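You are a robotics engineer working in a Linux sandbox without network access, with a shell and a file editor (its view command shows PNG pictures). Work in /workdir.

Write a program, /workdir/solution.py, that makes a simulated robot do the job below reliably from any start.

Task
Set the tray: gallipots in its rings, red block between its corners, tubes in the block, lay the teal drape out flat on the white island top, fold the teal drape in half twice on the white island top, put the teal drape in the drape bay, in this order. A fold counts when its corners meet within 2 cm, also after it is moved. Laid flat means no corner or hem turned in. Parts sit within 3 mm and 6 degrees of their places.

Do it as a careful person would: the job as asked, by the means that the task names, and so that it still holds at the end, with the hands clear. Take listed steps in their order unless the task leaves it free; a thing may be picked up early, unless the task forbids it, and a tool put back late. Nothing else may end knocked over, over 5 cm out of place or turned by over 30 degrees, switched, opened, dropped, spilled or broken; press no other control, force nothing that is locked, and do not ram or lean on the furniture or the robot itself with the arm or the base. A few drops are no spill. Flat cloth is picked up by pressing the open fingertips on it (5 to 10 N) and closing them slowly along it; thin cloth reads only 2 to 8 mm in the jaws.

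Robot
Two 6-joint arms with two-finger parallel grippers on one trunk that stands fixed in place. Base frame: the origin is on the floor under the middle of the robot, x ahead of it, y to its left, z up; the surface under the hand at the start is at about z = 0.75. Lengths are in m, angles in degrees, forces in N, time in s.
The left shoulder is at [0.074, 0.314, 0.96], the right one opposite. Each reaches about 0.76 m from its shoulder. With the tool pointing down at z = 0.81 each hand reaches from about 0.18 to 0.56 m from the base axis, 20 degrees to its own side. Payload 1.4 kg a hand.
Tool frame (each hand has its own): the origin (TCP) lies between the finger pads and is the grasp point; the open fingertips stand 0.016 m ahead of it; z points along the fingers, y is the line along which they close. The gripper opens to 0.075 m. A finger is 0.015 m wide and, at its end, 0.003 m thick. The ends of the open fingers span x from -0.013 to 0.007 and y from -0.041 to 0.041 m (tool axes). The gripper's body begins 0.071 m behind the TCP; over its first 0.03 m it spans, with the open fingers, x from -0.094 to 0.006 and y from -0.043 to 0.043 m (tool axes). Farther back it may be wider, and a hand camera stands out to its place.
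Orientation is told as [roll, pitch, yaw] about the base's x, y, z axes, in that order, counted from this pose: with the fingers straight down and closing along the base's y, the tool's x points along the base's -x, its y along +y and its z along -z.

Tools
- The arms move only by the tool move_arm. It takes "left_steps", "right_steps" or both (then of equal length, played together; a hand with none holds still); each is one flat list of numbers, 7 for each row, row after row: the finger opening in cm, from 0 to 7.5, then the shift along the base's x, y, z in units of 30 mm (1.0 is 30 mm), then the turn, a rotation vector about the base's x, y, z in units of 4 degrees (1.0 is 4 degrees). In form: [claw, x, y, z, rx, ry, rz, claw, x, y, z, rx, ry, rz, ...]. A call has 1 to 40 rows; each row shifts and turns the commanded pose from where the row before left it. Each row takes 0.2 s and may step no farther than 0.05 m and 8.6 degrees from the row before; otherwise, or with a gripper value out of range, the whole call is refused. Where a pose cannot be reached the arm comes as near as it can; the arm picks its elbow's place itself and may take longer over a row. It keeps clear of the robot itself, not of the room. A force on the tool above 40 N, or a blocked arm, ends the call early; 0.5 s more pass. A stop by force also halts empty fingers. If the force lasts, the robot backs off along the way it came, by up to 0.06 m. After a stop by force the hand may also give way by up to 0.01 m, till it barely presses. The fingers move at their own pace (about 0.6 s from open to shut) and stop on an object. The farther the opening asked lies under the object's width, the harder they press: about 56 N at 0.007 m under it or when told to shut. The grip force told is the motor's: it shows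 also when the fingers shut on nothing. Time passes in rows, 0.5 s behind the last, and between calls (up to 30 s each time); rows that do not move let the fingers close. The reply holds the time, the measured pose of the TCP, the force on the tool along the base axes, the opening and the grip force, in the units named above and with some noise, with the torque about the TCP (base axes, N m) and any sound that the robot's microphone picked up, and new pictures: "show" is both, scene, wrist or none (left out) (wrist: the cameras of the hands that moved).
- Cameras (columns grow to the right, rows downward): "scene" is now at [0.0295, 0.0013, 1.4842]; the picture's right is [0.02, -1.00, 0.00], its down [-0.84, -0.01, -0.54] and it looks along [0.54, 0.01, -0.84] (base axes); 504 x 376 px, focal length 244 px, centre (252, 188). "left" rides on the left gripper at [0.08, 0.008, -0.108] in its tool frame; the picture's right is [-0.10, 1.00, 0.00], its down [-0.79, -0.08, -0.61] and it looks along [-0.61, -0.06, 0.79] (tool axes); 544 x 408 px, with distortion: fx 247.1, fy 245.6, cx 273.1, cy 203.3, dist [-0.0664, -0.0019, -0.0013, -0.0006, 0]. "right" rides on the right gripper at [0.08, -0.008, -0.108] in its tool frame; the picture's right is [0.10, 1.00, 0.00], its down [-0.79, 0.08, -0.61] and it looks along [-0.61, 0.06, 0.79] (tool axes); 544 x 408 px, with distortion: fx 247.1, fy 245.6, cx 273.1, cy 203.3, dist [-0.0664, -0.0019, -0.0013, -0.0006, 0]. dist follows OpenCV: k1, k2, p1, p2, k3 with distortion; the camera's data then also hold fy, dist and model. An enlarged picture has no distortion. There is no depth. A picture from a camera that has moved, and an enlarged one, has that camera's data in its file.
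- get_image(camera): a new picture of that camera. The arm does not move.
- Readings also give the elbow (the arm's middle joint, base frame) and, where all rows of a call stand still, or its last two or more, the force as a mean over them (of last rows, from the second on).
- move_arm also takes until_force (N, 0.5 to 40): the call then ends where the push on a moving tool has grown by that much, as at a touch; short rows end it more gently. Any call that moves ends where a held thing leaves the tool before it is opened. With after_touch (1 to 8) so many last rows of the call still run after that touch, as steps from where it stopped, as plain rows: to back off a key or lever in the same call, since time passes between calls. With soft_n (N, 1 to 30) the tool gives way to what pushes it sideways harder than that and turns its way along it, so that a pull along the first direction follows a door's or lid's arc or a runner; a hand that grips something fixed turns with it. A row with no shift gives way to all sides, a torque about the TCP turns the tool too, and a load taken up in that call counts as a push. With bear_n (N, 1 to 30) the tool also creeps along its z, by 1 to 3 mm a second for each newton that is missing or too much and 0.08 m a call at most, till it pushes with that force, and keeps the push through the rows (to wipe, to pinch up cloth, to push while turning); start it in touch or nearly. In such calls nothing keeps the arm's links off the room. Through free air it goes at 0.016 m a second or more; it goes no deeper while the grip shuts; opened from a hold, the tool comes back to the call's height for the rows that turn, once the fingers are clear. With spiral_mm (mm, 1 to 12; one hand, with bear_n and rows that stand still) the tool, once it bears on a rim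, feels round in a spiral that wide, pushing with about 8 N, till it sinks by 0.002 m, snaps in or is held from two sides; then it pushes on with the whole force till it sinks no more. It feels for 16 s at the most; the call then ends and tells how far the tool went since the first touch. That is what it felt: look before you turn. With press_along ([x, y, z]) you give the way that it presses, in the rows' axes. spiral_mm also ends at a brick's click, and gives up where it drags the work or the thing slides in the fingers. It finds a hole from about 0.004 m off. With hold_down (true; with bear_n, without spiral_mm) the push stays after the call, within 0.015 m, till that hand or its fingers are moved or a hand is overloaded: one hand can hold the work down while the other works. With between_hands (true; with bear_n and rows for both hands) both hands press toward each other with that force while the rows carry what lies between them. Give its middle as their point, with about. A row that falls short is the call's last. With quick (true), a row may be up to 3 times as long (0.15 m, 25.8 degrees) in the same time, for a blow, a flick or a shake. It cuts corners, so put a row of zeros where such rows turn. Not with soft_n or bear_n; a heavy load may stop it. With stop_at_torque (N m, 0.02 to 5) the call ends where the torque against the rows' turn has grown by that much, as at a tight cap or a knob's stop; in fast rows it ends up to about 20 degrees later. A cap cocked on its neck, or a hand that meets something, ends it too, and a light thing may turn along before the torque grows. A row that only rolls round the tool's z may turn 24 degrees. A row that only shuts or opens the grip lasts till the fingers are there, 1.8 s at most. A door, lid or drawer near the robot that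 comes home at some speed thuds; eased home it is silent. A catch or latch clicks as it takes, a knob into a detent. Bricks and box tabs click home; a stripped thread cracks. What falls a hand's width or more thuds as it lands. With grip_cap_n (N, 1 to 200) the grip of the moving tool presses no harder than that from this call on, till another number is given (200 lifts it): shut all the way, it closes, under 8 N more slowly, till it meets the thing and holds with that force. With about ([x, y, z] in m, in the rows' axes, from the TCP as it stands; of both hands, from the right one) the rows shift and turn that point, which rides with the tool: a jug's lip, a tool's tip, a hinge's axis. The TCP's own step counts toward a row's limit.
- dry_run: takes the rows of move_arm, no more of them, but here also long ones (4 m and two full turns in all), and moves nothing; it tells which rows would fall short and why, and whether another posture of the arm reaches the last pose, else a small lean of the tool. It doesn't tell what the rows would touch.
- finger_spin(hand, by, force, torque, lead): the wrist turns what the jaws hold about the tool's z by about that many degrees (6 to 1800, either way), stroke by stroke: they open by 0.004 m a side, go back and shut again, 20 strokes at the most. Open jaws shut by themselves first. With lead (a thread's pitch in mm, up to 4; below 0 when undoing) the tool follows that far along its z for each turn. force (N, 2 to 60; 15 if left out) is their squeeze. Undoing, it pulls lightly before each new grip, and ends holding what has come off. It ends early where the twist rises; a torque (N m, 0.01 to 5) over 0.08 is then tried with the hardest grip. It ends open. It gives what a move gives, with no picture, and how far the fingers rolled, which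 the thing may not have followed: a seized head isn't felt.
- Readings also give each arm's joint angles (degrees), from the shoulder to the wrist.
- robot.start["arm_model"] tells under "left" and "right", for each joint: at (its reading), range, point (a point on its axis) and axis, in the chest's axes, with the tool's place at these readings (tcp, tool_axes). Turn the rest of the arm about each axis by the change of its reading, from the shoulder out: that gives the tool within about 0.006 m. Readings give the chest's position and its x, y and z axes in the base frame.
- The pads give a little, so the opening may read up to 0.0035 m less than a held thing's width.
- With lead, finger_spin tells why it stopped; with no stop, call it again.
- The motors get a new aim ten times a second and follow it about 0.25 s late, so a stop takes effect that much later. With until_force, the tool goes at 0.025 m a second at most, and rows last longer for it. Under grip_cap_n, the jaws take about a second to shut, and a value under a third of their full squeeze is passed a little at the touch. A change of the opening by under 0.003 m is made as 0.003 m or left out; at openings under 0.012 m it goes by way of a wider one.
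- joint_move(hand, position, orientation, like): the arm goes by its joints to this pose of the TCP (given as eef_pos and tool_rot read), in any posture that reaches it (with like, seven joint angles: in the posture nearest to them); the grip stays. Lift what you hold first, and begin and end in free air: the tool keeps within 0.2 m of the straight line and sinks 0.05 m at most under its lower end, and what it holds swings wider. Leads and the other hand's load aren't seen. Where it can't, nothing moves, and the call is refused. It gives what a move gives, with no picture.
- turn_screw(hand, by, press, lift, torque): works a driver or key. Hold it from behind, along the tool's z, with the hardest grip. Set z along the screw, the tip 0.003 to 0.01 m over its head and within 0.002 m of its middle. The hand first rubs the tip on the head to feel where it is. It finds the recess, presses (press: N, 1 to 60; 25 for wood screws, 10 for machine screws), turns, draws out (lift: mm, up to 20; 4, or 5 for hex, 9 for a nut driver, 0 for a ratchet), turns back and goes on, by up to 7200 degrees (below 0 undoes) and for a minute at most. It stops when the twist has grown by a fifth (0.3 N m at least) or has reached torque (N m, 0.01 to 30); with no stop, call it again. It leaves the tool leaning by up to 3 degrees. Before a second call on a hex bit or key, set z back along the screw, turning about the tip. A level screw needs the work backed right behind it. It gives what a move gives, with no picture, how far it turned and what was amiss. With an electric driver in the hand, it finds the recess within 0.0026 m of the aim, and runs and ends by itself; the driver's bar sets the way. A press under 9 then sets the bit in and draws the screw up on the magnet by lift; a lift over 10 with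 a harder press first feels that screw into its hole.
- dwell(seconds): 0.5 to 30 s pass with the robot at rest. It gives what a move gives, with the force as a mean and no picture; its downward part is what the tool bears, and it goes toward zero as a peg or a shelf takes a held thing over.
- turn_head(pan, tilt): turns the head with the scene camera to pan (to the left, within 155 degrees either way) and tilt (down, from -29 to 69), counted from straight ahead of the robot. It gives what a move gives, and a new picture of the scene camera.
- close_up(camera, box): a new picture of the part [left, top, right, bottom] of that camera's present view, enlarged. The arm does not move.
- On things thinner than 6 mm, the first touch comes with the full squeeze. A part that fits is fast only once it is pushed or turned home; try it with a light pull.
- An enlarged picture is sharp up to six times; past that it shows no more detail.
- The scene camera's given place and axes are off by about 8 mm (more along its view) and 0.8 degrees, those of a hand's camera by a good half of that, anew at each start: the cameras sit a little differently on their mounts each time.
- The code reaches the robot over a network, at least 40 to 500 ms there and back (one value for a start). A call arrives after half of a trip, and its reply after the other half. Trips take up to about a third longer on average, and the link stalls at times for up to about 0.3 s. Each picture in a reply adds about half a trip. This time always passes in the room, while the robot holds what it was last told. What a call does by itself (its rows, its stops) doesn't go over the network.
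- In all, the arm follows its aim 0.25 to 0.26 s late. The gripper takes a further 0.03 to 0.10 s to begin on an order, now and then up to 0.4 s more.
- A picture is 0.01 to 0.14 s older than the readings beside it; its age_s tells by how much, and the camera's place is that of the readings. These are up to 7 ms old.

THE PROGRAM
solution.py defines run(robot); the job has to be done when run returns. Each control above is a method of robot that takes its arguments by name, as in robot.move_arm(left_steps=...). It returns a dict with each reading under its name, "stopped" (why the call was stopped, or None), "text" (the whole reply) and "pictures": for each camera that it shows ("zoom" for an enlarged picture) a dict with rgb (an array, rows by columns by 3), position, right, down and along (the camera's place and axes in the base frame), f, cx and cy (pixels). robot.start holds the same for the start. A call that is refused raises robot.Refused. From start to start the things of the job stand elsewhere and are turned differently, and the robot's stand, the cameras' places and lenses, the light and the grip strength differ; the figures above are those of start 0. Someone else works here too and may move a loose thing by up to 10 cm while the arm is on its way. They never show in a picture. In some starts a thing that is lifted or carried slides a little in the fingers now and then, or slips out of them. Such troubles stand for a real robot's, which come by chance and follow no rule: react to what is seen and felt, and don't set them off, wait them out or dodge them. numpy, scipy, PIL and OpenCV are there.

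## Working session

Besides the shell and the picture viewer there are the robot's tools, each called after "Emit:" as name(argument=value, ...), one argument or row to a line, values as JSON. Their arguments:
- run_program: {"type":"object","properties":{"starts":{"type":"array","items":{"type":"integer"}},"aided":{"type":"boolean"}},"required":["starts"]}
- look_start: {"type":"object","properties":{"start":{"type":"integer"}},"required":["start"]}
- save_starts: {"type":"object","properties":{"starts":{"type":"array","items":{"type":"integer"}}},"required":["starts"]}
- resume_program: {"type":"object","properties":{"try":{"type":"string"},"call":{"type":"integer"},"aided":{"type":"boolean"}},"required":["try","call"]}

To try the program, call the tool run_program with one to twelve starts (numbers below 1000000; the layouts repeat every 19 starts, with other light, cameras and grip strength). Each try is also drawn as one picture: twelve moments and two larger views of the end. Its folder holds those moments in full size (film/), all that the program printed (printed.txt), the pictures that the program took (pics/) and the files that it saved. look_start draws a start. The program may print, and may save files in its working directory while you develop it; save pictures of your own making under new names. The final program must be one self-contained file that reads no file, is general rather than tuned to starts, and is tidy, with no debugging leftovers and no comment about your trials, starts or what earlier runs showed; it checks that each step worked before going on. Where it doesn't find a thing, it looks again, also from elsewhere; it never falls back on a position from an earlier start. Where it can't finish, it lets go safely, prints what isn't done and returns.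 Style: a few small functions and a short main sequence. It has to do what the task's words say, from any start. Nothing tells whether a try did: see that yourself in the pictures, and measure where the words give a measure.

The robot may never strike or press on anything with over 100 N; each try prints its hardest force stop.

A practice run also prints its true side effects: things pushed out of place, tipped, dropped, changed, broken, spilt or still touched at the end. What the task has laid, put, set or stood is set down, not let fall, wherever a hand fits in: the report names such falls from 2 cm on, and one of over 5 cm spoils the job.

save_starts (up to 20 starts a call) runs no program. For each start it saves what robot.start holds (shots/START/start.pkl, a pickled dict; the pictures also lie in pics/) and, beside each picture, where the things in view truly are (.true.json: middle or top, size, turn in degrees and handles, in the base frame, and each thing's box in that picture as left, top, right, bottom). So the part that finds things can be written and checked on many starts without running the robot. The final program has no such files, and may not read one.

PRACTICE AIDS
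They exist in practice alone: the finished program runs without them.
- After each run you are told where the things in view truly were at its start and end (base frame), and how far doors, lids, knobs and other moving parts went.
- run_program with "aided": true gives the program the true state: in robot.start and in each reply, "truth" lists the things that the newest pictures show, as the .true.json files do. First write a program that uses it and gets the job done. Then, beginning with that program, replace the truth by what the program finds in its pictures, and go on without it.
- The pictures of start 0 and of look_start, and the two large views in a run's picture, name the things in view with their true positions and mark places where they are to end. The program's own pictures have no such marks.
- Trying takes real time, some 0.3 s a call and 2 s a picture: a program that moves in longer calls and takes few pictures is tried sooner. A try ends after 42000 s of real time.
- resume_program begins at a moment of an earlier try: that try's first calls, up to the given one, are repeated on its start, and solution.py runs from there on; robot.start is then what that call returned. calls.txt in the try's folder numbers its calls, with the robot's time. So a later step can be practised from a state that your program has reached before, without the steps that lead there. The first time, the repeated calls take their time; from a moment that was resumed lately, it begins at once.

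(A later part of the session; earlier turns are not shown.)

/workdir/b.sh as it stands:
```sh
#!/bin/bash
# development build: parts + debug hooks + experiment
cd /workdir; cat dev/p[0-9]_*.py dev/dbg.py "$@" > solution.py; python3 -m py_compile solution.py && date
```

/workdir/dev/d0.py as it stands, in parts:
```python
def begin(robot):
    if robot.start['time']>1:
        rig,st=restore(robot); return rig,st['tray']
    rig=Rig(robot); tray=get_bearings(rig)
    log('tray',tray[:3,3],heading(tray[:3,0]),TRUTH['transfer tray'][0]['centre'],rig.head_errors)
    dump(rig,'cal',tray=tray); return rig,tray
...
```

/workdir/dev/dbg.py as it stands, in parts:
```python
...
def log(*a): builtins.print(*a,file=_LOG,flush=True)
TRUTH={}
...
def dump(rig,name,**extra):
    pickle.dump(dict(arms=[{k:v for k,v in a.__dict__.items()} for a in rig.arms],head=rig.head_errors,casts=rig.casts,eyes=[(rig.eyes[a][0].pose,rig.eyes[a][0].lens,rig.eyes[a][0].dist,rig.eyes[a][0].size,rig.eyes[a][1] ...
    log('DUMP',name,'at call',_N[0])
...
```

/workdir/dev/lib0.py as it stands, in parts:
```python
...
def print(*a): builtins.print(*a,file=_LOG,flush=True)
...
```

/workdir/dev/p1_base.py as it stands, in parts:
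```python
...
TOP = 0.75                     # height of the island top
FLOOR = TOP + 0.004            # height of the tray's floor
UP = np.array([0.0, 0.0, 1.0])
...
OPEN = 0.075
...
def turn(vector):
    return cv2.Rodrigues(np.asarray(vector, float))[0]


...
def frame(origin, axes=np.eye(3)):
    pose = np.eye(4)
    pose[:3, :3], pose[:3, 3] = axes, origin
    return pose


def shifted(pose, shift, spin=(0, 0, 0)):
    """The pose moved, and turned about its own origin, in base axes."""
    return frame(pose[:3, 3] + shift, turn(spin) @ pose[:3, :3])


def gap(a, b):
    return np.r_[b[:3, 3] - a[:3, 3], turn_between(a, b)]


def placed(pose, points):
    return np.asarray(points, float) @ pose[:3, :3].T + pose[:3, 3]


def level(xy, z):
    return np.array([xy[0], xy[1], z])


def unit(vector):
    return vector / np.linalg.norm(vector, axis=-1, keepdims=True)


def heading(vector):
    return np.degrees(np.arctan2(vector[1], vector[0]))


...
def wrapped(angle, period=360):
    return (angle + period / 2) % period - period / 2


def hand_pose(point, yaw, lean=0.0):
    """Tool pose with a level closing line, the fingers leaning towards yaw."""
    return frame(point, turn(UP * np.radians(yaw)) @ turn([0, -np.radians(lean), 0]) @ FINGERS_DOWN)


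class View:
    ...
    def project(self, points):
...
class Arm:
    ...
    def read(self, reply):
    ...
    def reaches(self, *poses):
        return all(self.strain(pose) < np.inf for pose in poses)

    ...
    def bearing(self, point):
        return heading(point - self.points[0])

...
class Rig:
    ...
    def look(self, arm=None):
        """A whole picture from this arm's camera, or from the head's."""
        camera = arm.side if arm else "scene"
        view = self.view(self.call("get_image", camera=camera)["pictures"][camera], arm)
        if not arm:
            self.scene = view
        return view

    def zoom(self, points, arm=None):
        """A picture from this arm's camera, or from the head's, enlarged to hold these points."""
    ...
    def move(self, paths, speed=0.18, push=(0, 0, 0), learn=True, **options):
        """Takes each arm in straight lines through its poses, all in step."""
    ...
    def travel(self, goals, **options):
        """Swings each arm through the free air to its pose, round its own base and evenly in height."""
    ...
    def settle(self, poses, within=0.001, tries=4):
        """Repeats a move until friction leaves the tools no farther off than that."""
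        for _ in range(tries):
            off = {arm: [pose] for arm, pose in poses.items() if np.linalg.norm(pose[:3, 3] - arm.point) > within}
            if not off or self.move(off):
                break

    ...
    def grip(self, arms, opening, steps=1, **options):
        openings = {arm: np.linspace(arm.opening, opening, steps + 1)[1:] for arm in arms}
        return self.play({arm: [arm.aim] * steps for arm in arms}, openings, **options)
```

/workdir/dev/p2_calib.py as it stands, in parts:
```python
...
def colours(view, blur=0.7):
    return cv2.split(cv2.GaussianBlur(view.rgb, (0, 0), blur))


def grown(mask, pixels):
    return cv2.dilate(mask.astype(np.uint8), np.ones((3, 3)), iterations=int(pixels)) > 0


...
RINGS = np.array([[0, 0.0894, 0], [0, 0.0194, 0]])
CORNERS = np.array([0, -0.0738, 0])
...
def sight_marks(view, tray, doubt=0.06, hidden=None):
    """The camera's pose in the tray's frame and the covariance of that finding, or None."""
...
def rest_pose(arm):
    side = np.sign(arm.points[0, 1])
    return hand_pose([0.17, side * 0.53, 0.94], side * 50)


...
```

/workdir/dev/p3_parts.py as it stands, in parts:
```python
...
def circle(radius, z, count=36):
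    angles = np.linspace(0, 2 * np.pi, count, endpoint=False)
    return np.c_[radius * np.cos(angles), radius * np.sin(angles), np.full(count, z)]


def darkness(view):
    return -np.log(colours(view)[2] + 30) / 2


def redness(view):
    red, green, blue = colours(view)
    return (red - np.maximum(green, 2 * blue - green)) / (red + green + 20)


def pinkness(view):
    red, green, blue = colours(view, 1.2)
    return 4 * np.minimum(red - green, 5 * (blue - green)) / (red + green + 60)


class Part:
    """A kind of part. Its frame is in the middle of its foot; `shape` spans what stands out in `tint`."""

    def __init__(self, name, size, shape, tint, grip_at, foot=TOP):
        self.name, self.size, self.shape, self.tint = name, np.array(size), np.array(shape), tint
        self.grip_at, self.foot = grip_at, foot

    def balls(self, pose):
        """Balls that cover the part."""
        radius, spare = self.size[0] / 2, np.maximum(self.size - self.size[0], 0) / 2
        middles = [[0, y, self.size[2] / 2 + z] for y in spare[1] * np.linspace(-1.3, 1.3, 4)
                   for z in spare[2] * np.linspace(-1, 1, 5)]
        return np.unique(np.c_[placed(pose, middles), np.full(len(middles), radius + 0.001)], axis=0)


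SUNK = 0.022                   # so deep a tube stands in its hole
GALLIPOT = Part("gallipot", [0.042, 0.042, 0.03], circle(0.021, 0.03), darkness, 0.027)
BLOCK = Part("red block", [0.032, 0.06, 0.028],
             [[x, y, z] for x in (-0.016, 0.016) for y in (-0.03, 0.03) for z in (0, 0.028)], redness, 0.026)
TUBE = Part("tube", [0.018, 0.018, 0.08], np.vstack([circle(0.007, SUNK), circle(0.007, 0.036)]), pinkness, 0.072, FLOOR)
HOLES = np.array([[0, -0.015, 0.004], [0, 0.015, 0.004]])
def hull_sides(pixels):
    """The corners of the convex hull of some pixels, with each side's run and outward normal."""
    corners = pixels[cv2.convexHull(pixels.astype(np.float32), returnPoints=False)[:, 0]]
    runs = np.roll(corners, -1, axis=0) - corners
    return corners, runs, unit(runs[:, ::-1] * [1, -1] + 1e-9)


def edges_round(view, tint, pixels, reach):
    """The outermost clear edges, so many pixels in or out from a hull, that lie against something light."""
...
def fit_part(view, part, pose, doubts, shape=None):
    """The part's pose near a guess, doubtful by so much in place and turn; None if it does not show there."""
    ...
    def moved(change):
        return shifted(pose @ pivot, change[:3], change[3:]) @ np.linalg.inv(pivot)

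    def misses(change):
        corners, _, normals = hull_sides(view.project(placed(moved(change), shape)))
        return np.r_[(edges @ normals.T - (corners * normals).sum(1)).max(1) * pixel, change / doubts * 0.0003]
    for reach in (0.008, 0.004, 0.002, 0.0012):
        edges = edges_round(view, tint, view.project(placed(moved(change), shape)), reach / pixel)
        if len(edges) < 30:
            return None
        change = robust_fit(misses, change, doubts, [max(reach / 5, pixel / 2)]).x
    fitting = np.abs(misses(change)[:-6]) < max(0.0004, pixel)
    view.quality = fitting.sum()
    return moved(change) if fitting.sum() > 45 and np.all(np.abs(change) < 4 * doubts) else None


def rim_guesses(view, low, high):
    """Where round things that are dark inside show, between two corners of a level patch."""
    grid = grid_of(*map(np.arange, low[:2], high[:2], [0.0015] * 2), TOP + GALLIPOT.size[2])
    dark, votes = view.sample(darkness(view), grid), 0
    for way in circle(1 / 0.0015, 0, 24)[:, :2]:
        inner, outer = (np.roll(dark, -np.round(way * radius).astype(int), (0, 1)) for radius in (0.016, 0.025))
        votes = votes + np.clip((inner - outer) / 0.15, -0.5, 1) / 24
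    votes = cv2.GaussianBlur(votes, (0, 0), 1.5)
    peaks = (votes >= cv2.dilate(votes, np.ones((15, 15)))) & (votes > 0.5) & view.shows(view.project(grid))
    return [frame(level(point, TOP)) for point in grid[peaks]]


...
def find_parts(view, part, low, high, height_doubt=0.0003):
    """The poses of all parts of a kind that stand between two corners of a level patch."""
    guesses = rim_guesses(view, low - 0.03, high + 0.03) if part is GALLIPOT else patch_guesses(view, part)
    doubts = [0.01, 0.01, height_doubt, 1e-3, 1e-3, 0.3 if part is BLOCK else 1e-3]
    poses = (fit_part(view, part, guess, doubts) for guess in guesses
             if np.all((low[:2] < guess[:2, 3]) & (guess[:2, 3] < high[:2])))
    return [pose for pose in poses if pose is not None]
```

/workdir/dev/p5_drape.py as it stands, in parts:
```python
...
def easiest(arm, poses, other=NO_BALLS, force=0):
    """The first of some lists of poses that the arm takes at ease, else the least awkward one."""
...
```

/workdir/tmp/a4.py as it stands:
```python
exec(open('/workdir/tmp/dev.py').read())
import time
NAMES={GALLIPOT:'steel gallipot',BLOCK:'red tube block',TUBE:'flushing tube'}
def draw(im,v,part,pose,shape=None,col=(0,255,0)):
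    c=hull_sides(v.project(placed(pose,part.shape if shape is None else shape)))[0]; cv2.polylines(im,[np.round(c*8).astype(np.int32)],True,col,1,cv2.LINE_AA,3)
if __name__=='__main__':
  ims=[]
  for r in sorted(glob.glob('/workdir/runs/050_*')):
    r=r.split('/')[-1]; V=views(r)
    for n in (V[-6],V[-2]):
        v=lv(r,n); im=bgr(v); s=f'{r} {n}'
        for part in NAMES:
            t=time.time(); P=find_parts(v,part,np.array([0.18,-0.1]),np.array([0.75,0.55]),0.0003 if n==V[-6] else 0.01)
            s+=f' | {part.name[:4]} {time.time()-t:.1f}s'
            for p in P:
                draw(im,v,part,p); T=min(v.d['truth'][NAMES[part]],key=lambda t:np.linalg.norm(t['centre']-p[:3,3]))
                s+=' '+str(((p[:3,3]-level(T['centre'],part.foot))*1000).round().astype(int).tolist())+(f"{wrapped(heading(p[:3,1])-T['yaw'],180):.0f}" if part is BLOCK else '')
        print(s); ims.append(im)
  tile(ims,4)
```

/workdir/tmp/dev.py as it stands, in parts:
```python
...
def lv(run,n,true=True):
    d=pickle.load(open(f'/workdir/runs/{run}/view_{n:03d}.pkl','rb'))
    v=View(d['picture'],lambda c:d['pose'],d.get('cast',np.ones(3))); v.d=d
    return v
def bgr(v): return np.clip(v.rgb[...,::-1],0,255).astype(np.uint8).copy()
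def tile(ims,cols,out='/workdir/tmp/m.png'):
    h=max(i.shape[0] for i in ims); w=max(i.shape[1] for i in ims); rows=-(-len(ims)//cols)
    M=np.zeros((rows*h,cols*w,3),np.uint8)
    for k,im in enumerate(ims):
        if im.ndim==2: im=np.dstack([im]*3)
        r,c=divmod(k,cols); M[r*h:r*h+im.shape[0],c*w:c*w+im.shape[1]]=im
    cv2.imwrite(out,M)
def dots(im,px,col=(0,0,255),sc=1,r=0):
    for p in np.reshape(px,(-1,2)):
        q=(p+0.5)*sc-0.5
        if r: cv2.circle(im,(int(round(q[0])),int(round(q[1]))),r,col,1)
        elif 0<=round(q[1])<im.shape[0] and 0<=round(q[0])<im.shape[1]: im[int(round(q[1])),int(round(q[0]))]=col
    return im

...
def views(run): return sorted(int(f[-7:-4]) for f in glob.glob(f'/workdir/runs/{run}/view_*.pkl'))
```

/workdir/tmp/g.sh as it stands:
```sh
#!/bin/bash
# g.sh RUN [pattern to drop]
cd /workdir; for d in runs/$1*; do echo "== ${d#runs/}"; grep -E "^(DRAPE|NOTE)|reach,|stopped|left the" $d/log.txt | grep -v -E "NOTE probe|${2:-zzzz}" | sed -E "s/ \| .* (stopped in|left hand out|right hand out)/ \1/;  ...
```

View /workdir/tmp/m.png

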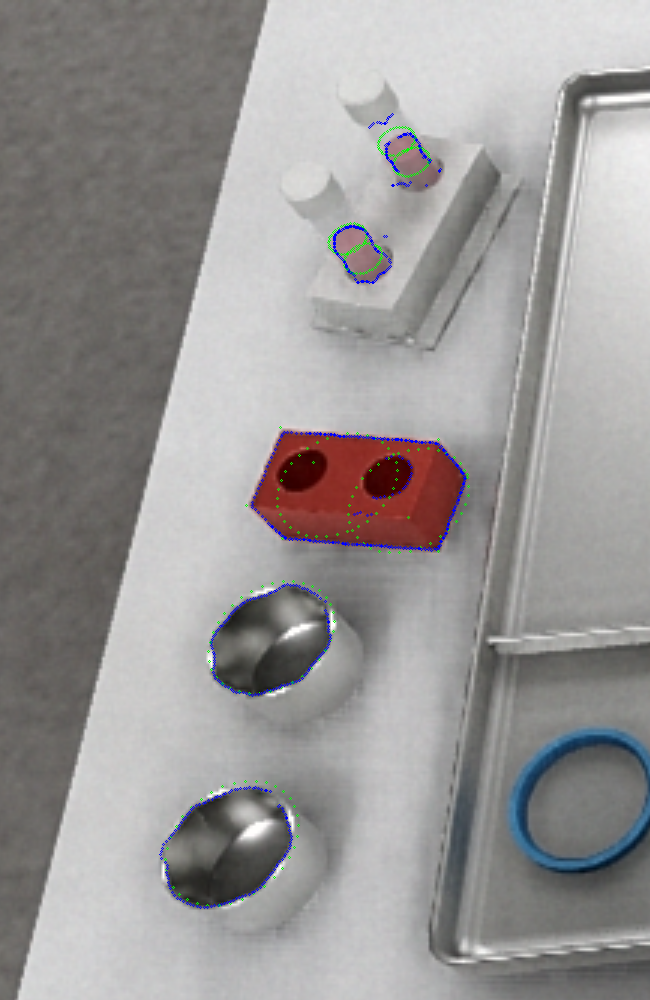

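```bash
cd /workdir && python3 - <<'E'
s=open('dev/p3_parts.py').read()
s=s.replace("return -np.log(colours(view)[2] + 30) / 2","return -np.log(np.max(colours(view), axis=0) + 30) / 2")
old=s[s.index("    def misses(change):"):s.index("def rim_guesses")]
new='''    def misses(change):
        corners, _, normals = hull_sides(view.project(placed(moved(change), shape)))
        return (edges @ normals.T - (corners * normals).sum(1)).max(1) * pixel

    def costs(change):
        return np.r_[scale * np.arctan(misses(change) / scale) / (pixel + 0.0005), change / doubts]
    for reach in (0.008, 0.004, 0.002, 0.0012):
        edges = edges_round(view, tint, view.project(placed(moved(change), shape)), reach / pixel)
        if len(edges) < 30:
            return None
        scale = max(reach / 3, pixel)
        change = least_squares(costs, change, x_scale=doubts, max_nfev=15).x
    fitting = np.abs(misses(change)) < max(0.0004, pixel)
    view.quality = fitting.sum()
    return moved(change) if fitting.sum() > 45 else None


'''
s=s.replace(old,new).replace("circle(0.007, SUNK), circle(0.007, 0.036)","circle(0.0062, SUNK - 0.003), circle(0.0062, 0.034)")
s+='''

# ---------------------------------------------------------------- setting the parts

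CARRY = TOP + 0.1              # a carried part's foot stays so high, above the tubes
LIQUID = np.vstack([circle(0.004, 0.002), circle(0.0062, 0.007), circle(0.0062, 0.034)])


def around(point, radius):
    return point + radius * np.vstack([np.eye(3), -np.eye(3)])


def survey_parts(rig, tray):
    """The poses of the parts on and beside the tray, kind by kind, as the head sees them."""
    low, high = tray[:3, 3] - [0.13, 0.14, 0], tray[:3, 3] + [0.48, 0.3, 0]
    view = rig.zoom([low, high, level([low[0], high[1]], TOP + 0.06), level([high[0], low[1]], TOP)])
    return {part: find_parts(view, part, low, high) for part in (GALLIPOT, BLOCK, TUBE)}


def nearest(poses, point):
    return min(poses, key=lambda pose: np.linalg.norm(pose[:3, 3] - point), default=None)


def grasps(arm, part, pose, leans=range(0, 51, 5)):
    """Hand poses that hold a part that stands there, the handiest first."""
    point = placed(pose, UP * part.grip_at)
    yaws = arm.bearing(point) + np.array([0, -25, 25, -50, 50, -75, 75])
    if part is BLOCK:
        yaws = [wrapped(heading(pose[:3, 0]), 180)]
    return [hand_pose(point, yaw, lean) for yaw in yaws for lean in leans]


def take(rig, arm, part, pose):
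    """Closes in on a part, looking at it again and again, and lifts it; returns its pose in the hand."""
    hand, = easiest(arm, ([grasp] for grasp in grasps(arm, part, pose)))
    arm.opening = min(OPEN, part.size[1] + 0.02)
    grasp = np.linalg.inv(pose) @ hand
    for back in (0.09, 0.04, 0.025, 0):
        hand = pose @ grasp
        hand = shifted(hand, unit(UP - hand[:3, 2]) * back)
        if back > 0.05:
            rig.travel({arm: hand})
        else:
            rig.move({arm: [hand]}, speed=0.08)
            rig.settle({arm: hand}, 0.0015, 2)
        view = rig.zoom(around(placed(pose, part.shape.mean(0)), 0.05), arm)
        seen = nearest(find_parts(view, part, pose[:3, 3] - 0.03, pose[:3, 3] + 0.03, 0.003 if part is TUBE else 0.01), pose[:3, 3])
        log('NOTE see', part.name, view.n, getattr(view, 'quality', 0), None if seen is None else (seen[:3, 3] * 1000).round(1))
        pose = pose if seen is None else seen
    rig.grip([arm], 0, grip_cap_n=20)
    held = np.linalg.inv(arm.pose) @ pose
    log('NOTE width', arm.width, 'lean', np.degrees(np.arccos(-hand[2, 2])).round(), 'J3', np.degrees(arm.angles[2]).round())
    rig.move({arm: [shifted(hand, UP * 0.035)]}, speed=0.05)
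    rig.move({arm: [shifted(hand, UP * (CARRY - part.foot))]})
    return held


def put(rig, arm, part, held, tray, place):
    lean = np.degrees(np.arccos(-held[2, 2]))
    goal = tray @ frame(place)
    spins = [-90, -70, -50] if part is TUBE else [0, -20, -40]
    hand = np.linalg.inv(held)
    spins = [0, 180] if part is BLOCK else spins - heading(-hand[:3, 0])
    spin = next(frame([0, 0, 0], turn(UP * np.radians(spin))) for spin in spins
                if arm.reaches(goal @ frame([0, 0, 0], turn(UP * np.radians(spin))) @ hand))
    rig.travel({arm: shifted(goal @ spin @ hand, UP * (CARRY - goal[2, 3]))})
    for high in (0.05, 0.032) if part is TUBE else (0.045, 0.012):
        pose = shifted(goal @ spin @ np.linalg.inv(held), UP * high)
        rig.move({arm: [pose]}, speed=0.1)
        rig.settle({arm: pose}, 0.0007, 3)
        view = rig.zoom(around(placed(arm.pose @ held, part.shape.mean(0)), 0.05), arm)
        seen = fit_part(view, part, arm.pose @ held, [0.004] * 3 + [0.03] * 3, LIQUID if part is TUBE else None)
        log('NOTE held', view.n, getattr(view, 'quality', 0), None if seen is None else (gap(arm.pose @ held, seen) * ([1000] * 3 + [57.3] * 3)).round(1))
        if seen is not None and part is not TUBE:
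            held = np.linalg.inv(arm.pose) @ seen
        whole = rig.look(arm)
        if part is TUBE:
            rig.zoom(around(goal[:3, 3] + UP * 0.04, 0.06))
            block = fit_part(whole, BLOCK, tray @ frame(CORNERS), [0.005] * 3 + [0.005, 0.005, 0.03])
            now = tray if block is None else block @ frame(-CORNERS)
        else:
            marks = sight_marks(whole, tray, 0.01)
            now = tray if marks is None else whole.pose @ np.linalg.inv(marks[0])
        log('NOTE tray', whole.n, (gap(tray, now) * ([1000] * 3 + [57.3] * 3)).round(1))
        goal = now @ frame(place)
        check(part, np.linalg.inv(now) @ arm.pose @ held)
    pose = shifted(goal @ spin @ np.linalg.inv(held), UP * 0.001)
    rig.move({arm: [pose]}, speed=0.03)
    rig.zoom(around(placed(arm.pose @ held, part.shape.mean(0)), 0.05), arm)
    check(part, np.linalg.inv(now) @ arm.pose @ held)
    rig.grip([arm], min(OPEN, arm.width + 0.014))
    rig.move({arm: [shifted(pose, UP * 0.04)]}, speed=0.08)
    rig.look(arm)
    rig.zoom(around(goal[:3, 3] + UP * 0.03, 0.06), arm)
    check(part, frame(place))
    rig.move({arm: [frame(level(arm.point, 0.89), pose[:3, :3])]})
'''
open('dev/p3_parts.py','w').write(s)
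E
cat > dev/e23.py <<'E'
NAMES={GALLIPOT:'steel gallipot',BLOCK:'red tube block',TUBE:'flushing tube'}
def check(part,pose):
    O=level(np.array(TRUTH['transfer tray'][0]['centre'])+[-0.128,0,0],FLOOR); c=placed(pose,UP*part.size[2]/2)
    t=min(TRUTH[NAMES[part]],key=lambda t:np.linalg.norm(t['centre']-O-c))
    log('NOTE  true-est',((t['centre']-O-c)*1000).round(1),'tilt',t['tilt'],'yaw',t['yaw'],'true',((t['centre']-O)*1000).round())
def guarded(f):
    def run(robot):
        try: f(robot)
        except Exception as e:
            import traceback; log('NOTE FAILED',repr(e),[(fr.name,fr.lineno) for fr in traceback.extract_tb(e.__traceback__)])
    return run
@guarded
def run(robot):
    rig,tray=begin(robot); L,R=rig.arms
    for part,place in zip((GALLIPOT,GALLIPOT,BLOCK,TUBE,TUBE),[RINGS[1],RINGS[0],CORNERS,*(CORNERS+HOLES)]):
        found=survey_parts(rig,tray); log('NOTE survey',[len(x) for x in found.values()])
        pose=nearest([p for p in found[part] if p[1,3]>tray[1,3]+0.13],np.zeros(3))
        held=take(rig,L,part,pose); put(rig,L,part,held,tray,place); rig.travel({L:rest_pose(L)})
    survey_parts(rig,tray); rig.zoom(placed(tray,[[-0.04,0.14,0],[0.06,-0.14,0.05]])); dump(rig,'parts',tray=tray)
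E
python3 tmp/a4.py; ./b.sh dev/d0.py dev/e23.py
```

```text
050_start0 23 | gall 0.3s [10, 4, 0] [10, 4, 0] | red  0.1s [10, 4, 0]-3 | tube 0.2s [13, 7, 0] [13, 7, 0]
050_start0 28 | gall 0.2s [6, 7, -4] | red  0.0s | tube 0.0s
050_start13 23 | gall 0.4s [10, 2, 0] [9, 2, 0] | red  0.1s [10, 1, 0]-2 | tube 0.1s [13, 4, 0]
050_start13 28 | gall 0.2s [5, 7, -2] | red  0.0s | tube 0.0s
050_start3 27 | gall 0.4s [-21, 5, 0] [-23, 6, 0] | red  0.1s [-22, 8, 0]-2 | tube 0.1s [-19, 13, 0]
050_start3 32 | gall 0.2s [-21, 9, -3] | red  0.0s | tube 0.0s
050_start4 23 | gall 0.4s [1, 3, 0] [1, 6, 0] | red  0.1s [0, 7, 0]1 | tube 0.2s [5, 10, 0] [3, 9, 0]
050_start4 28 | gall 0.1s [-3, 6, -4] | red  0.0s | tube 0.0s
050_start8 23 | gall 0.5s [3, 1, 0] [4, 3, 0] | red  0.1s [3, 3, 0]-2 | tube 0.0s
050_start8 28 | gall 0.2s [3, 7, -3] | red  0.0s | tube 0.0s
050_start9 23 | gall 0.3s [9, 1, 0] [9, -2, 0] | red  0.1s [10, -1, 0]-1 | tube 0.0s
050_start9 28 | gall 0.2s [8, 4, -6] | red  0.0s | tube 0.0s
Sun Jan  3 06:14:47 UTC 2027
```

```bash
cd /workdir && cat > tmp/a5.py <<'E'
__name__='x'; exec(open('/workdir/tmp/a4.py').read())
ims=[]
for r in sorted(glob.glob('/workdir/runs/050_*')):
    r=r.split('/')[-1]; v=lv(r,views(r)[-6]); c=v.project(np.mean([t['centre'] for t in v.d['truth']['flushing tube']],0)).astype(int)
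    sl=np.s_[max(0,c[1]-40):c[1]+40,c[0]-35:c[0]+35]; p=pinkness(v)
    k=np.unravel_index(p[sl].argmax(),p[sl].shape); print(r,v.rgb[sl][k],p[sl].max(),np.median(v.rgb[sl].reshape(-1,3),0),v.d['cast'])
    ims.append(cv2.resize(np.vstack([bgr(v)[sl],np.dstack([np.clip(p[sl]*400+60,0,255).astype(np.uint8)]*3)]),None,fx=3,fy=3))
tile(ims,6)
E
python3 tmp/a5.py
```

```text
050_start0 [162.7804 119.797  127.7137] 0.38234657 [189.0679 186.6836 186.1254] [0.9891 1.0017 1.0101]
050_start13 [158.2292 119.4183 126.0109] 0.37855574 [175.5833 175.6732 175.6215] [0.9796 1.0132 1.0078]
050_start3 [129.8333  92.5839  97.7094] 0.32151216 [146.4286 146.3423 145.0214] [1.0244 1.0045 0.9723]
050_start4 [136.7387  98.2792 106.5587] 0.48193753 [156.8192 155.4416 154.6145] [1.0458 0.9972 0.9572]
050_start8 [141.9444 103.6    109.8143] 0.31829157 [160.1944 159.84   158.7316] [0.9863 1.0135 1.0017]
050_start9 [167.1316 128.     134.5399] 0.2861772 [184.4211 184.     183.5583] [1.0411 1.     0.9588]
```

View /workdir/tmp/m.png

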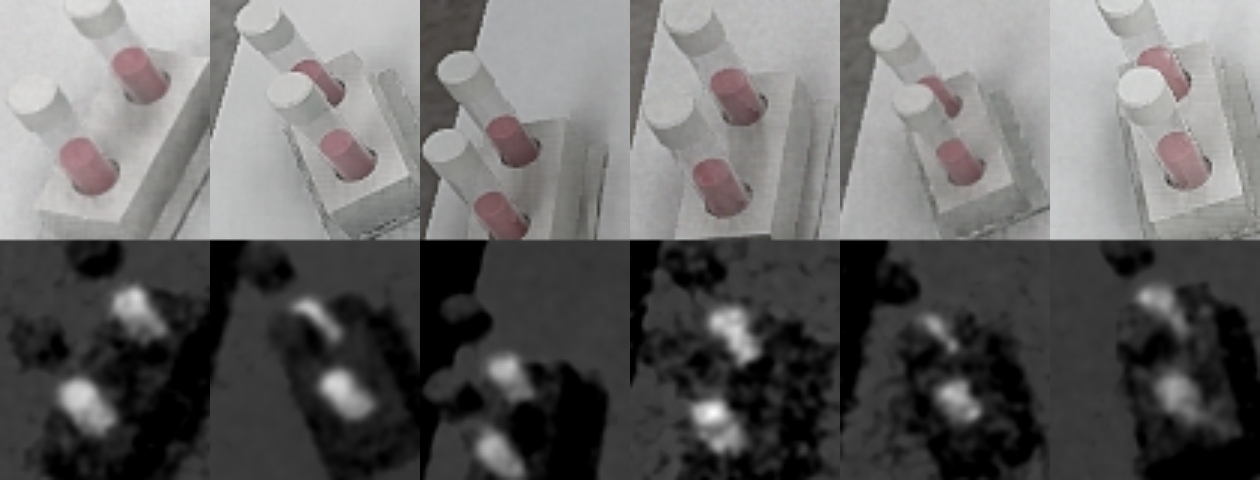

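```bash
cd /workdir && python3 - <<'E'
s=open('dev/p3_parts.py').read()
old=s[s.index("def redness"):s.index("class Part")]
new='''def redness(view):
    red, green, _ = colours(view)
    return (red - green) / (red + green + 20)


def pinkness(view):
    tint = redness(view)
    return 3.5 * cv2.GaussianBlur(np.maximum(tint, 0) * ~grown(tint > 0.33, 2), (0, 0), 0.8)


'''
s=s.replace(old,new)
open('dev/p3_parts.py','w').write(s)
E
python3 tmp/a4.py | grep " 2[37] "; ./b.sh dev/d0.py dev/e23.py
```

```text
050_start0 23 | gall 0.3s [10, 4, 0] [10, 4, 0] | red  0.1s [10, 4, 0]-3 | tube 0.2s [13, 7, 0] [14, 7, 0]
050_start13 23 | gall 0.4s [10, 2, 0] [9, 2, 0] | red  0.1s [10, 1, 0]-2 | tube 0.2s [10, 2, 0] [14, 5, 0]
050_start3 27 | gall 0.4s [-21, 5, 0] [-23, 6, 0] | red  0.1s [-22, 8, 0]-2 | tube 0.2s [-18, 13, 0] [-22, 11, 0]
050_start4 23 | gall 0.4s [1, 3, 0] [1, 6, 0] | red  0.1s [0, 7, 0]1 | tube 0.2s [0, 8, 0] [4, 10, 0]
050_start8 23 | gall 0.4s [3, 1, 0] [4, 3, 0] | red  0.1s [3, 3, 0]-2 | tube 0.1s [5, 6, 0]
050_start9 23 | gall 0.3s [9, 1, 0] [9, -2, 0] | red  0.1s [10, -1, 0]-2 | tube 0.2s [13, 1, 0] [15, 1, 0]
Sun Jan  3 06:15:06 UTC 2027
```

Emit:
run_program(
  starts=[0,3],
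  aided=true,
)

```text
start 0: the program ran to its end; ended at 156 s after 123 calls; force stops 0; side effects: none; picture: runs/051_start0/film.png
truly, at the start (base frame, m): steel gallipot middle [0.287, 0.375, 0.765], turned -32.0 degrees; steel gallipot middle [0.36, 0.375, 0.765], turned -90.0 degrees; red tube block middle [0.425, 0.362, 0.764], turned -100.0 degrees; flushing tube middle [0.519, 0.37, 0.794], turned -107.0 degrees; flushing tube middle [0.561, 0.357, 0.794], turned -107.0 degrees; teal drape middle [0.434, -0.245, 0.756], its own corners [[0.354, -0.088, 0.751], [0.28, -0.433, 0.751], [0.496, -0.38, 0.751], [0.569, -0.05, 0.751]], 48% lying open; white island top top [0.475, -0.165, 0.75], turned -90.0 degrees; drape bay top [0.486, 0.18, 0.754], turned -90.0 degrees; transfer tray middle [0.428, 0.18, 0.76], turned -90.0 degrees; island labels drawer middle [0.36, 0.115, 0.617], slid to 0.0 (shut 0.0, open 0.361); white tube stand middle [0.54, 0.363, 0.763], turned -107.0 degrees
truly, at the end (base frame, m): steel gallipot middle [0.299, 0.198, 0.769], turned -51.0 degrees; steel gallipot middle [0.3, 0.268, 0.77], turned -104.0 degrees; red tube block middle [0.3, 0.105, 0.768], turned -90.0 degrees; flushing tube middle [0.519, 0.37, 0.794], turned -107.0 degrees; flushing tube middle [0.561, 0.357, 0.794], turned -107.0 degrees; teal drape middle [0.434, -0.245, 0.756], its own corners [[0.354, -0.088, 0.751], [0.28, -0.433, 0.751], [0.496, -0.38, 0.751], [0.569, -0.05, 0.751]], 48% lying open; white island top top [0.475, -0.165, 0.75], turned -90.0 degrees; drape bay top [0.486, 0.18, 0.754], turned -90.0 degrees; island denuding drawer middle [0.36, -0.495, 0.617], slid to 0.0 (shut 0.0, open 0.361); yellow carry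 incubator lid middle [0.329, -0.905, 0.913], turned to -0.0 degrees (shut 0.0, open 95.0); yellow carry incubator middle [0.34, -0.905, 0.838], turned 90.0 degrees; white tube stand middle [0.54, 0.363, 0.763], turned -107.0 degrees
truly, parts that move: island labels drawer slides from 0 (shut) to 361 (open) mm: 0 at the start, 0 to 0 on the way, 0 at the end; island denuding drawer slides from 0 (shut) to 361 (open) mm: 0 at the start, 0 to 0 on the way, 0 at the end; yellow carry incubator lid turns from 0 (shut) to 95 (open) degrees: -0 at the start, -0 to -0 on the way, -0 at the end; island tissue drawer slides from 0 (shut) to 361 (open) mm: 0 at the start, 0 to 0 on the way, 0 at the end

start 3: the program ran to its end; ended at 162 s after 94 calls; force stops 0; side effects: none; picture: runs/051_start3/film.png
truly, at the start (base frame, m): steel gallipot middle [0.314, 0.423, 0.765], turned 122.0 degrees; steel gallipot middle [0.399, 0.449, 0.765], turned -63.0 degrees; red tube block middle [0.531, 0.421, 0.764], turned -99.0 degrees; flushing tube middle [0.629, 0.447, 0.794], turned -86.0 degrees; flushing tube middle [0.673, 0.45, 0.794], turned -86.0 degrees; teal drape middle [0.429, -0.178, 0.756], its own corners [[0.363, -0.015, 0.751], [0.259, -0.352, 0.751], [0.479, -0.318, 0.751], [0.58, 0.004, 0.751]], 47% lying open; white island top top [0.525, -0.115, 0.75], turned -90.0 degrees; drape bay top [0.536, 0.23, 0.754], turned -90.0 degrees; transfer tray middle [0.478, 0.23, 0.76], turned -90.0 degrees; island labels drawer middle [0.41, 0.165, 0.617], slid to 0.0 (shut 0.0, open 0.361)
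truly, at the end (base frame, m): steel gallipot middle [0.349, 0.248, 0.769], turned 93.0 degrees; steel gallipot middle [0.349, 0.318, 0.769], turned -90.0 degrees; red tube block middle [0.531, 0.421, 0.764], turned -99.0 degrees; teal drape middle [0.429, -0.178, 0.756], its own corners [[0.363, -0.015, 0.751], [0.259, -0.352, 0.751], [0.479, -0.318, 0.751], [0.58, 0.004, 0.751]], 47% lying open; white island top top [0.525, -0.115, 0.75], turned -90.0 degrees; drape bay top [0.536, 0.23, 0.754], turned -90.0 degrees; white tube stand middle [0.651, 0.449, 0.763], turned -86.0 degrees; transfer tray middle [0.478, 0.23, 0.76], turned -90.0 degrees; island labels drawer middle [0.41, 0.165, 0.617], slid to 0.0 (shut 0.0, open 0.361); yellow carry incubator lid middle [0.379, -0.855, 0.913], turned to -0.0 degrees (shut 0.0, open 95.0); island denuding drawer middle [0.41, -0.445, 0.617], slid to 0.0 (shut 0.0, open 0.361); yellow carry incubator middle [0.39, -0.855, 0.838], turned 90.0 degrees
truly, parts that move: island labels drawer slides from 0 (shut) to 361 (open) mm: 0 at the start, 0 to 0 on the way, 0 at the end; yellow carry incubator lid turns from 0 (shut) to 95 (open) degrees: -0 at the start, -0 to -0 on the way, -0 at the end; island denuding drawer slides from 0 (shut) to 361 (open) mm: 0 at the start, 0 to 0 on the way, 0 at the end; island tissue drawer slides from 0 (shut) to 361 (open) mm: 0 at the start, 0 to 0 on the way, 0 at the end
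```

```bash
cd /workdir; tmp/g.sh 051
```

```text
== 051_start0
survey 2 1 2 
see gallipot 24 82 292.6 382.7 746.7 
see gallipot 26 72 292.4 384. 746.8 
see gallipot 28 65 292.6 383.5 746.5 
see gallipot 30 76 293.1 382.6 747.5 
width .0398 lean .0 J3 128.0
held 39 70 .6 1.2 -1.4 .5 -.2 0. 
tray 40 -1.6 .6 -.8 .1 .7 -.1 
 true-est -2.2 -1.7 3.4 tilt 1 yaw -5.0 true -1. 18. 63. 
held 44 24 None
tray 45 -1.3 .5 -.4 -.1 .7 0. 
 true-est -2. -.7 3.4 tilt 1 yaw -51.0 true -2. 19. 30. 
 true-est -2.8 -2. 3.5 tilt 1 yaw -51.0 true -2. 18. 20. 
 true-est -1. -1.4 0. tilt 0 yaw -51.0 true -1. 18. 15. 
survey 3 1 2 
see gallipot 56 75 366.6 383.4 747.4 
see gallipot 60 80 366.4 384.7 747.6 
see gallipot 62 76 366.6 384.5 747.1 
see gallipot 64 78 366.6 384.3 748. 
width .0394 lean .0 J3 109.0
held 73 64 .4 .6 -.8 .3 .3 .1 
tray 74 -1.8 2.2 -1.4 .4 -0. .1 
 true-est -1.8 -1.3 2.3 tilt 0 yaw -104.0 true 0. 87. 62. 
held 79 37 None
tray 80 -2.1 1.2 -1.5 .3 .2 -0. 
 true-est -1.8 -1.3 2. tilt 1 yaw -104.0 true -2. 88. 29. 
 true-est -2. -1.2 2.5 tilt 1 yaw -104.0 true -2. 88. 18. 
 true-est 0. -1.4 1. tilt 3 yaw -104.0 true 0. 88. 16. 
survey 4 1 2 
see red block 91 120 431.8 368.9 748.5 
see red block 94 120 431.8 37.7 748.8 
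see red block 97 120 431.9 37.2 748.8 
see red block 101 108 433. 369.4 749.2 
width .0597 lean .0 J3 9.0
held 110 88 1.5 1. .6 .4 -.4 .1 
tray 111 .4 -.7 -.5 -.3 -0. -0. 
 true-est -.6 -1. .3 tilt 1 yaw -89.0 true 2. -74. 61. 
held 113 67 .1 .5 .4 .2 0. 0. 
tray 114 -.2 -.9 -.5 -.5 .2 -.2 
 true-est -.9 -1.4 .7 tilt 1 yaw -9.0 true 0. -74. 27. 
 true-est -1. -1.3 .9 tilt 0 yaw -9.0 true 0. -75. 16. 
 true-est 0. -1.2 0. tilt 0 yaw -9.0 true 0. -75. 14. 
survey 4 1 2 
FAILED Failed 'a place is out of reach' 'run' 1432 'run' 1442 'take' 868 'travel' 420 
== 051_start3
survey 2 1 2 
see gallipot 28 88 292.7 431.3 745.9 
see gallipot 30 81 291.1 432.1 746.2 
see gallipot 32 67 291.2 432. 746.1 
see gallipot 34 66 291.2 431.6 746.5 
width .0407 lean .0 J3 123.0
held 40 73 .7 2.3 -1.3 1.6 .7 -0. 
tray 41 -.2 1.1 -1.1 .3 .7 -.1 
 true-est -1.3 -2.2 3.4 tilt 1 yaw 94.0 true -1. 18. 63. 
held 46 25 None
tray 47 -.9 1.6 .3 .1 .8 -0. 
 true-est -3.3 -1.8 4.2 tilt 1 yaw 94.0 true -3. 16. 30. 
 true-est -2.9 -2.6 4.1 tilt 1 yaw 94.0 true -2. 16. 21. 
 true-est -1. -1.4 0. tilt 0 yaw 93.0 true -1. 18. 15. 
survey 2 1 2 
see gallipot 58 93 378.4 457.4 745.9 
see gallipot 62 87 378.4 456. 747. 
see gallipot 64 81 377.5 456.3 745.6 
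see gallipot 67 77 377.3 456.2 746.9 
width .0405 lean .0 J3 97.0
held 76 72 1.8 -0. -1.3 1.2 1.1 .1 
tray 77 1. 2.3 -.2 .2 -0. .2 
 true-est -1.8 -1. 3.4 tilt 0 yaw -89.0 true -1. 86. 62. 
held 82 63 1.9 .4 -.3 -.4 -.5 -.1 
tray 83 -.2 1.5 -.8 .3 .3 -.1 
 true-est -2.5 -1.4 4.1 tilt 2 yaw -88.0 true 4. 89. 34. 
 true-est -4.1 -.9 3.4 tilt 1 yaw -89.0 true -3. 89. 20. 
 true-est -1. -1.4 0. tilt 0 yaw -9.0 true -1. 88. 15. 
survey 4 1 2 
see red block 94 120 529.6 427.1 747.9 
FAILED Failed "a place is out of the left arm's reach" 'run' 1432 'run' 1442 'take' 870 'move' 411 'aims' 286 
```

```bash
cd /workdir && sed -i 's/ s\/0\\.(\[0-9\])\/.\\1\/g/ s\/\\b0\\.([0-9])\/.\\1\/g/' tmp/g.sh && cat > tmp/a5.py <<'E'
__name__='x'; exec(open('/workdir/tmp/a4.py').read())
ims=[]
for r,ns in (('051_start0',(26,30,39,44,79,113)),('051_start3',(40,46))):
  for n in ns:
    v=lv(r,n); im=bgr(v); part=BLOCK if n==113 else GALLIPOT
    g=frame(v.d['tool'][:3,3]-UP*part.grip_at) if n!=26 else frame([.2924,.384,.7468])
    px=v.project(placed(g,part.shape)); e=edges_round(v,part.tint(v),px,12); dots(im,e,(0,0,255),1,1); ims.append(im)
tile(ims,3)
E
python3 tmp/a5.py
```

```text
(no output)
```

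View /workdir/tmp/m.png

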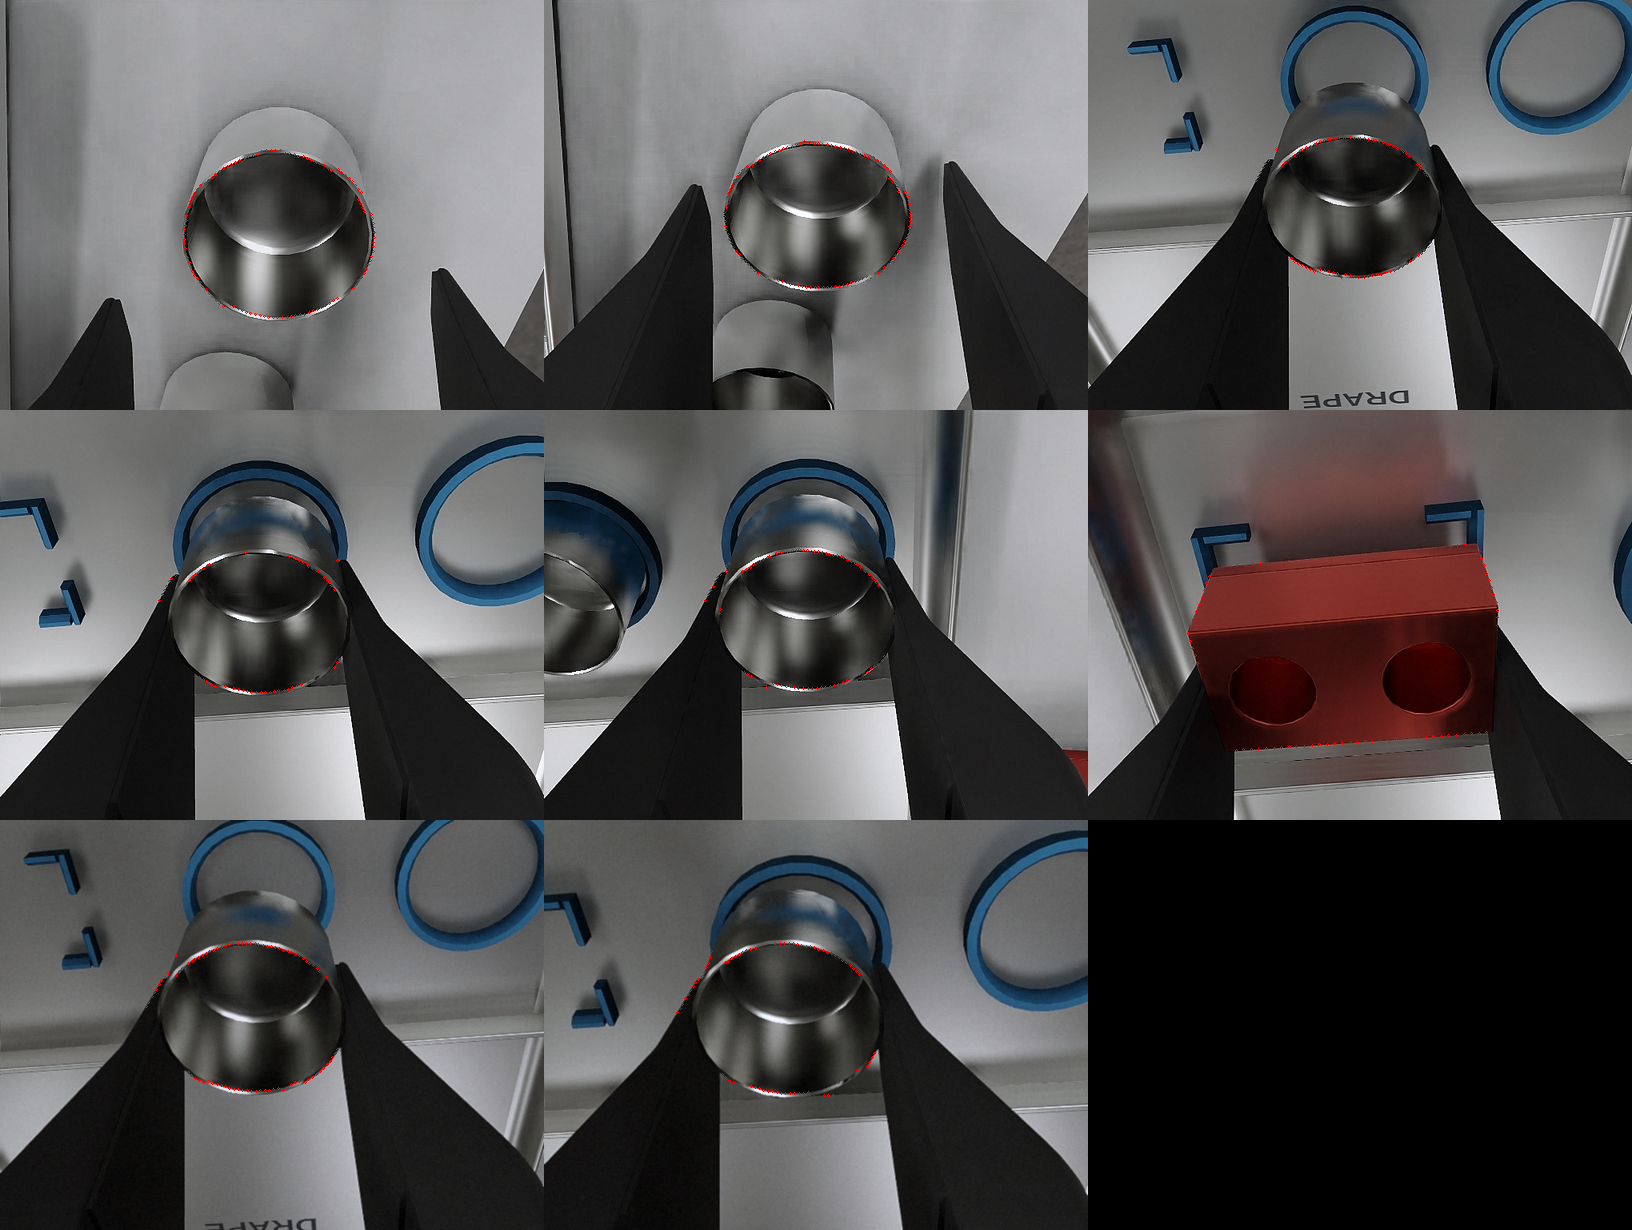

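```bash
cd /workdir && python3 - <<'E'
s=open('dev/p3_parts.py').read()
s=s.replace("circle(0.021, 0.03), darkness","circle(0.0204, 0.03), darkness")
s=s.replace('''def take(rig''','''def backed(hand, distance):
    return shifted(hand, unit(UP - hand[:3, 2]) * distance)


def take(rig''')
s=s.replace("    hand, = easiest(arm, ([grasp] for grasp in grasps(arm, part, pose)))","    hand, *_ = easiest(arm, ([grasp, shifted(grasp, UP * 0.035), backed(grasp, 0.1)] for grasp in grasps(arm, part, pose)))")
s=s.replace('''        hand = pose @ grasp
        hand = shifted(hand, unit(UP - hand[:3, 2]) * back)
''','''        hand = backed(pose @ grasp, back)
''').replace("(0.09, 0.04, 0.025, 0)","(0.08, 0.035, 0)").replace("[shifted(hand, UP * (CARRY - part.foot))]","[backed(hand, 0.1)]")
open('dev/p3_parts.py','w').write(s)
E
./b.sh dev/d0.py dev/e23.py
```

```text
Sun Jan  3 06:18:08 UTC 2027
```

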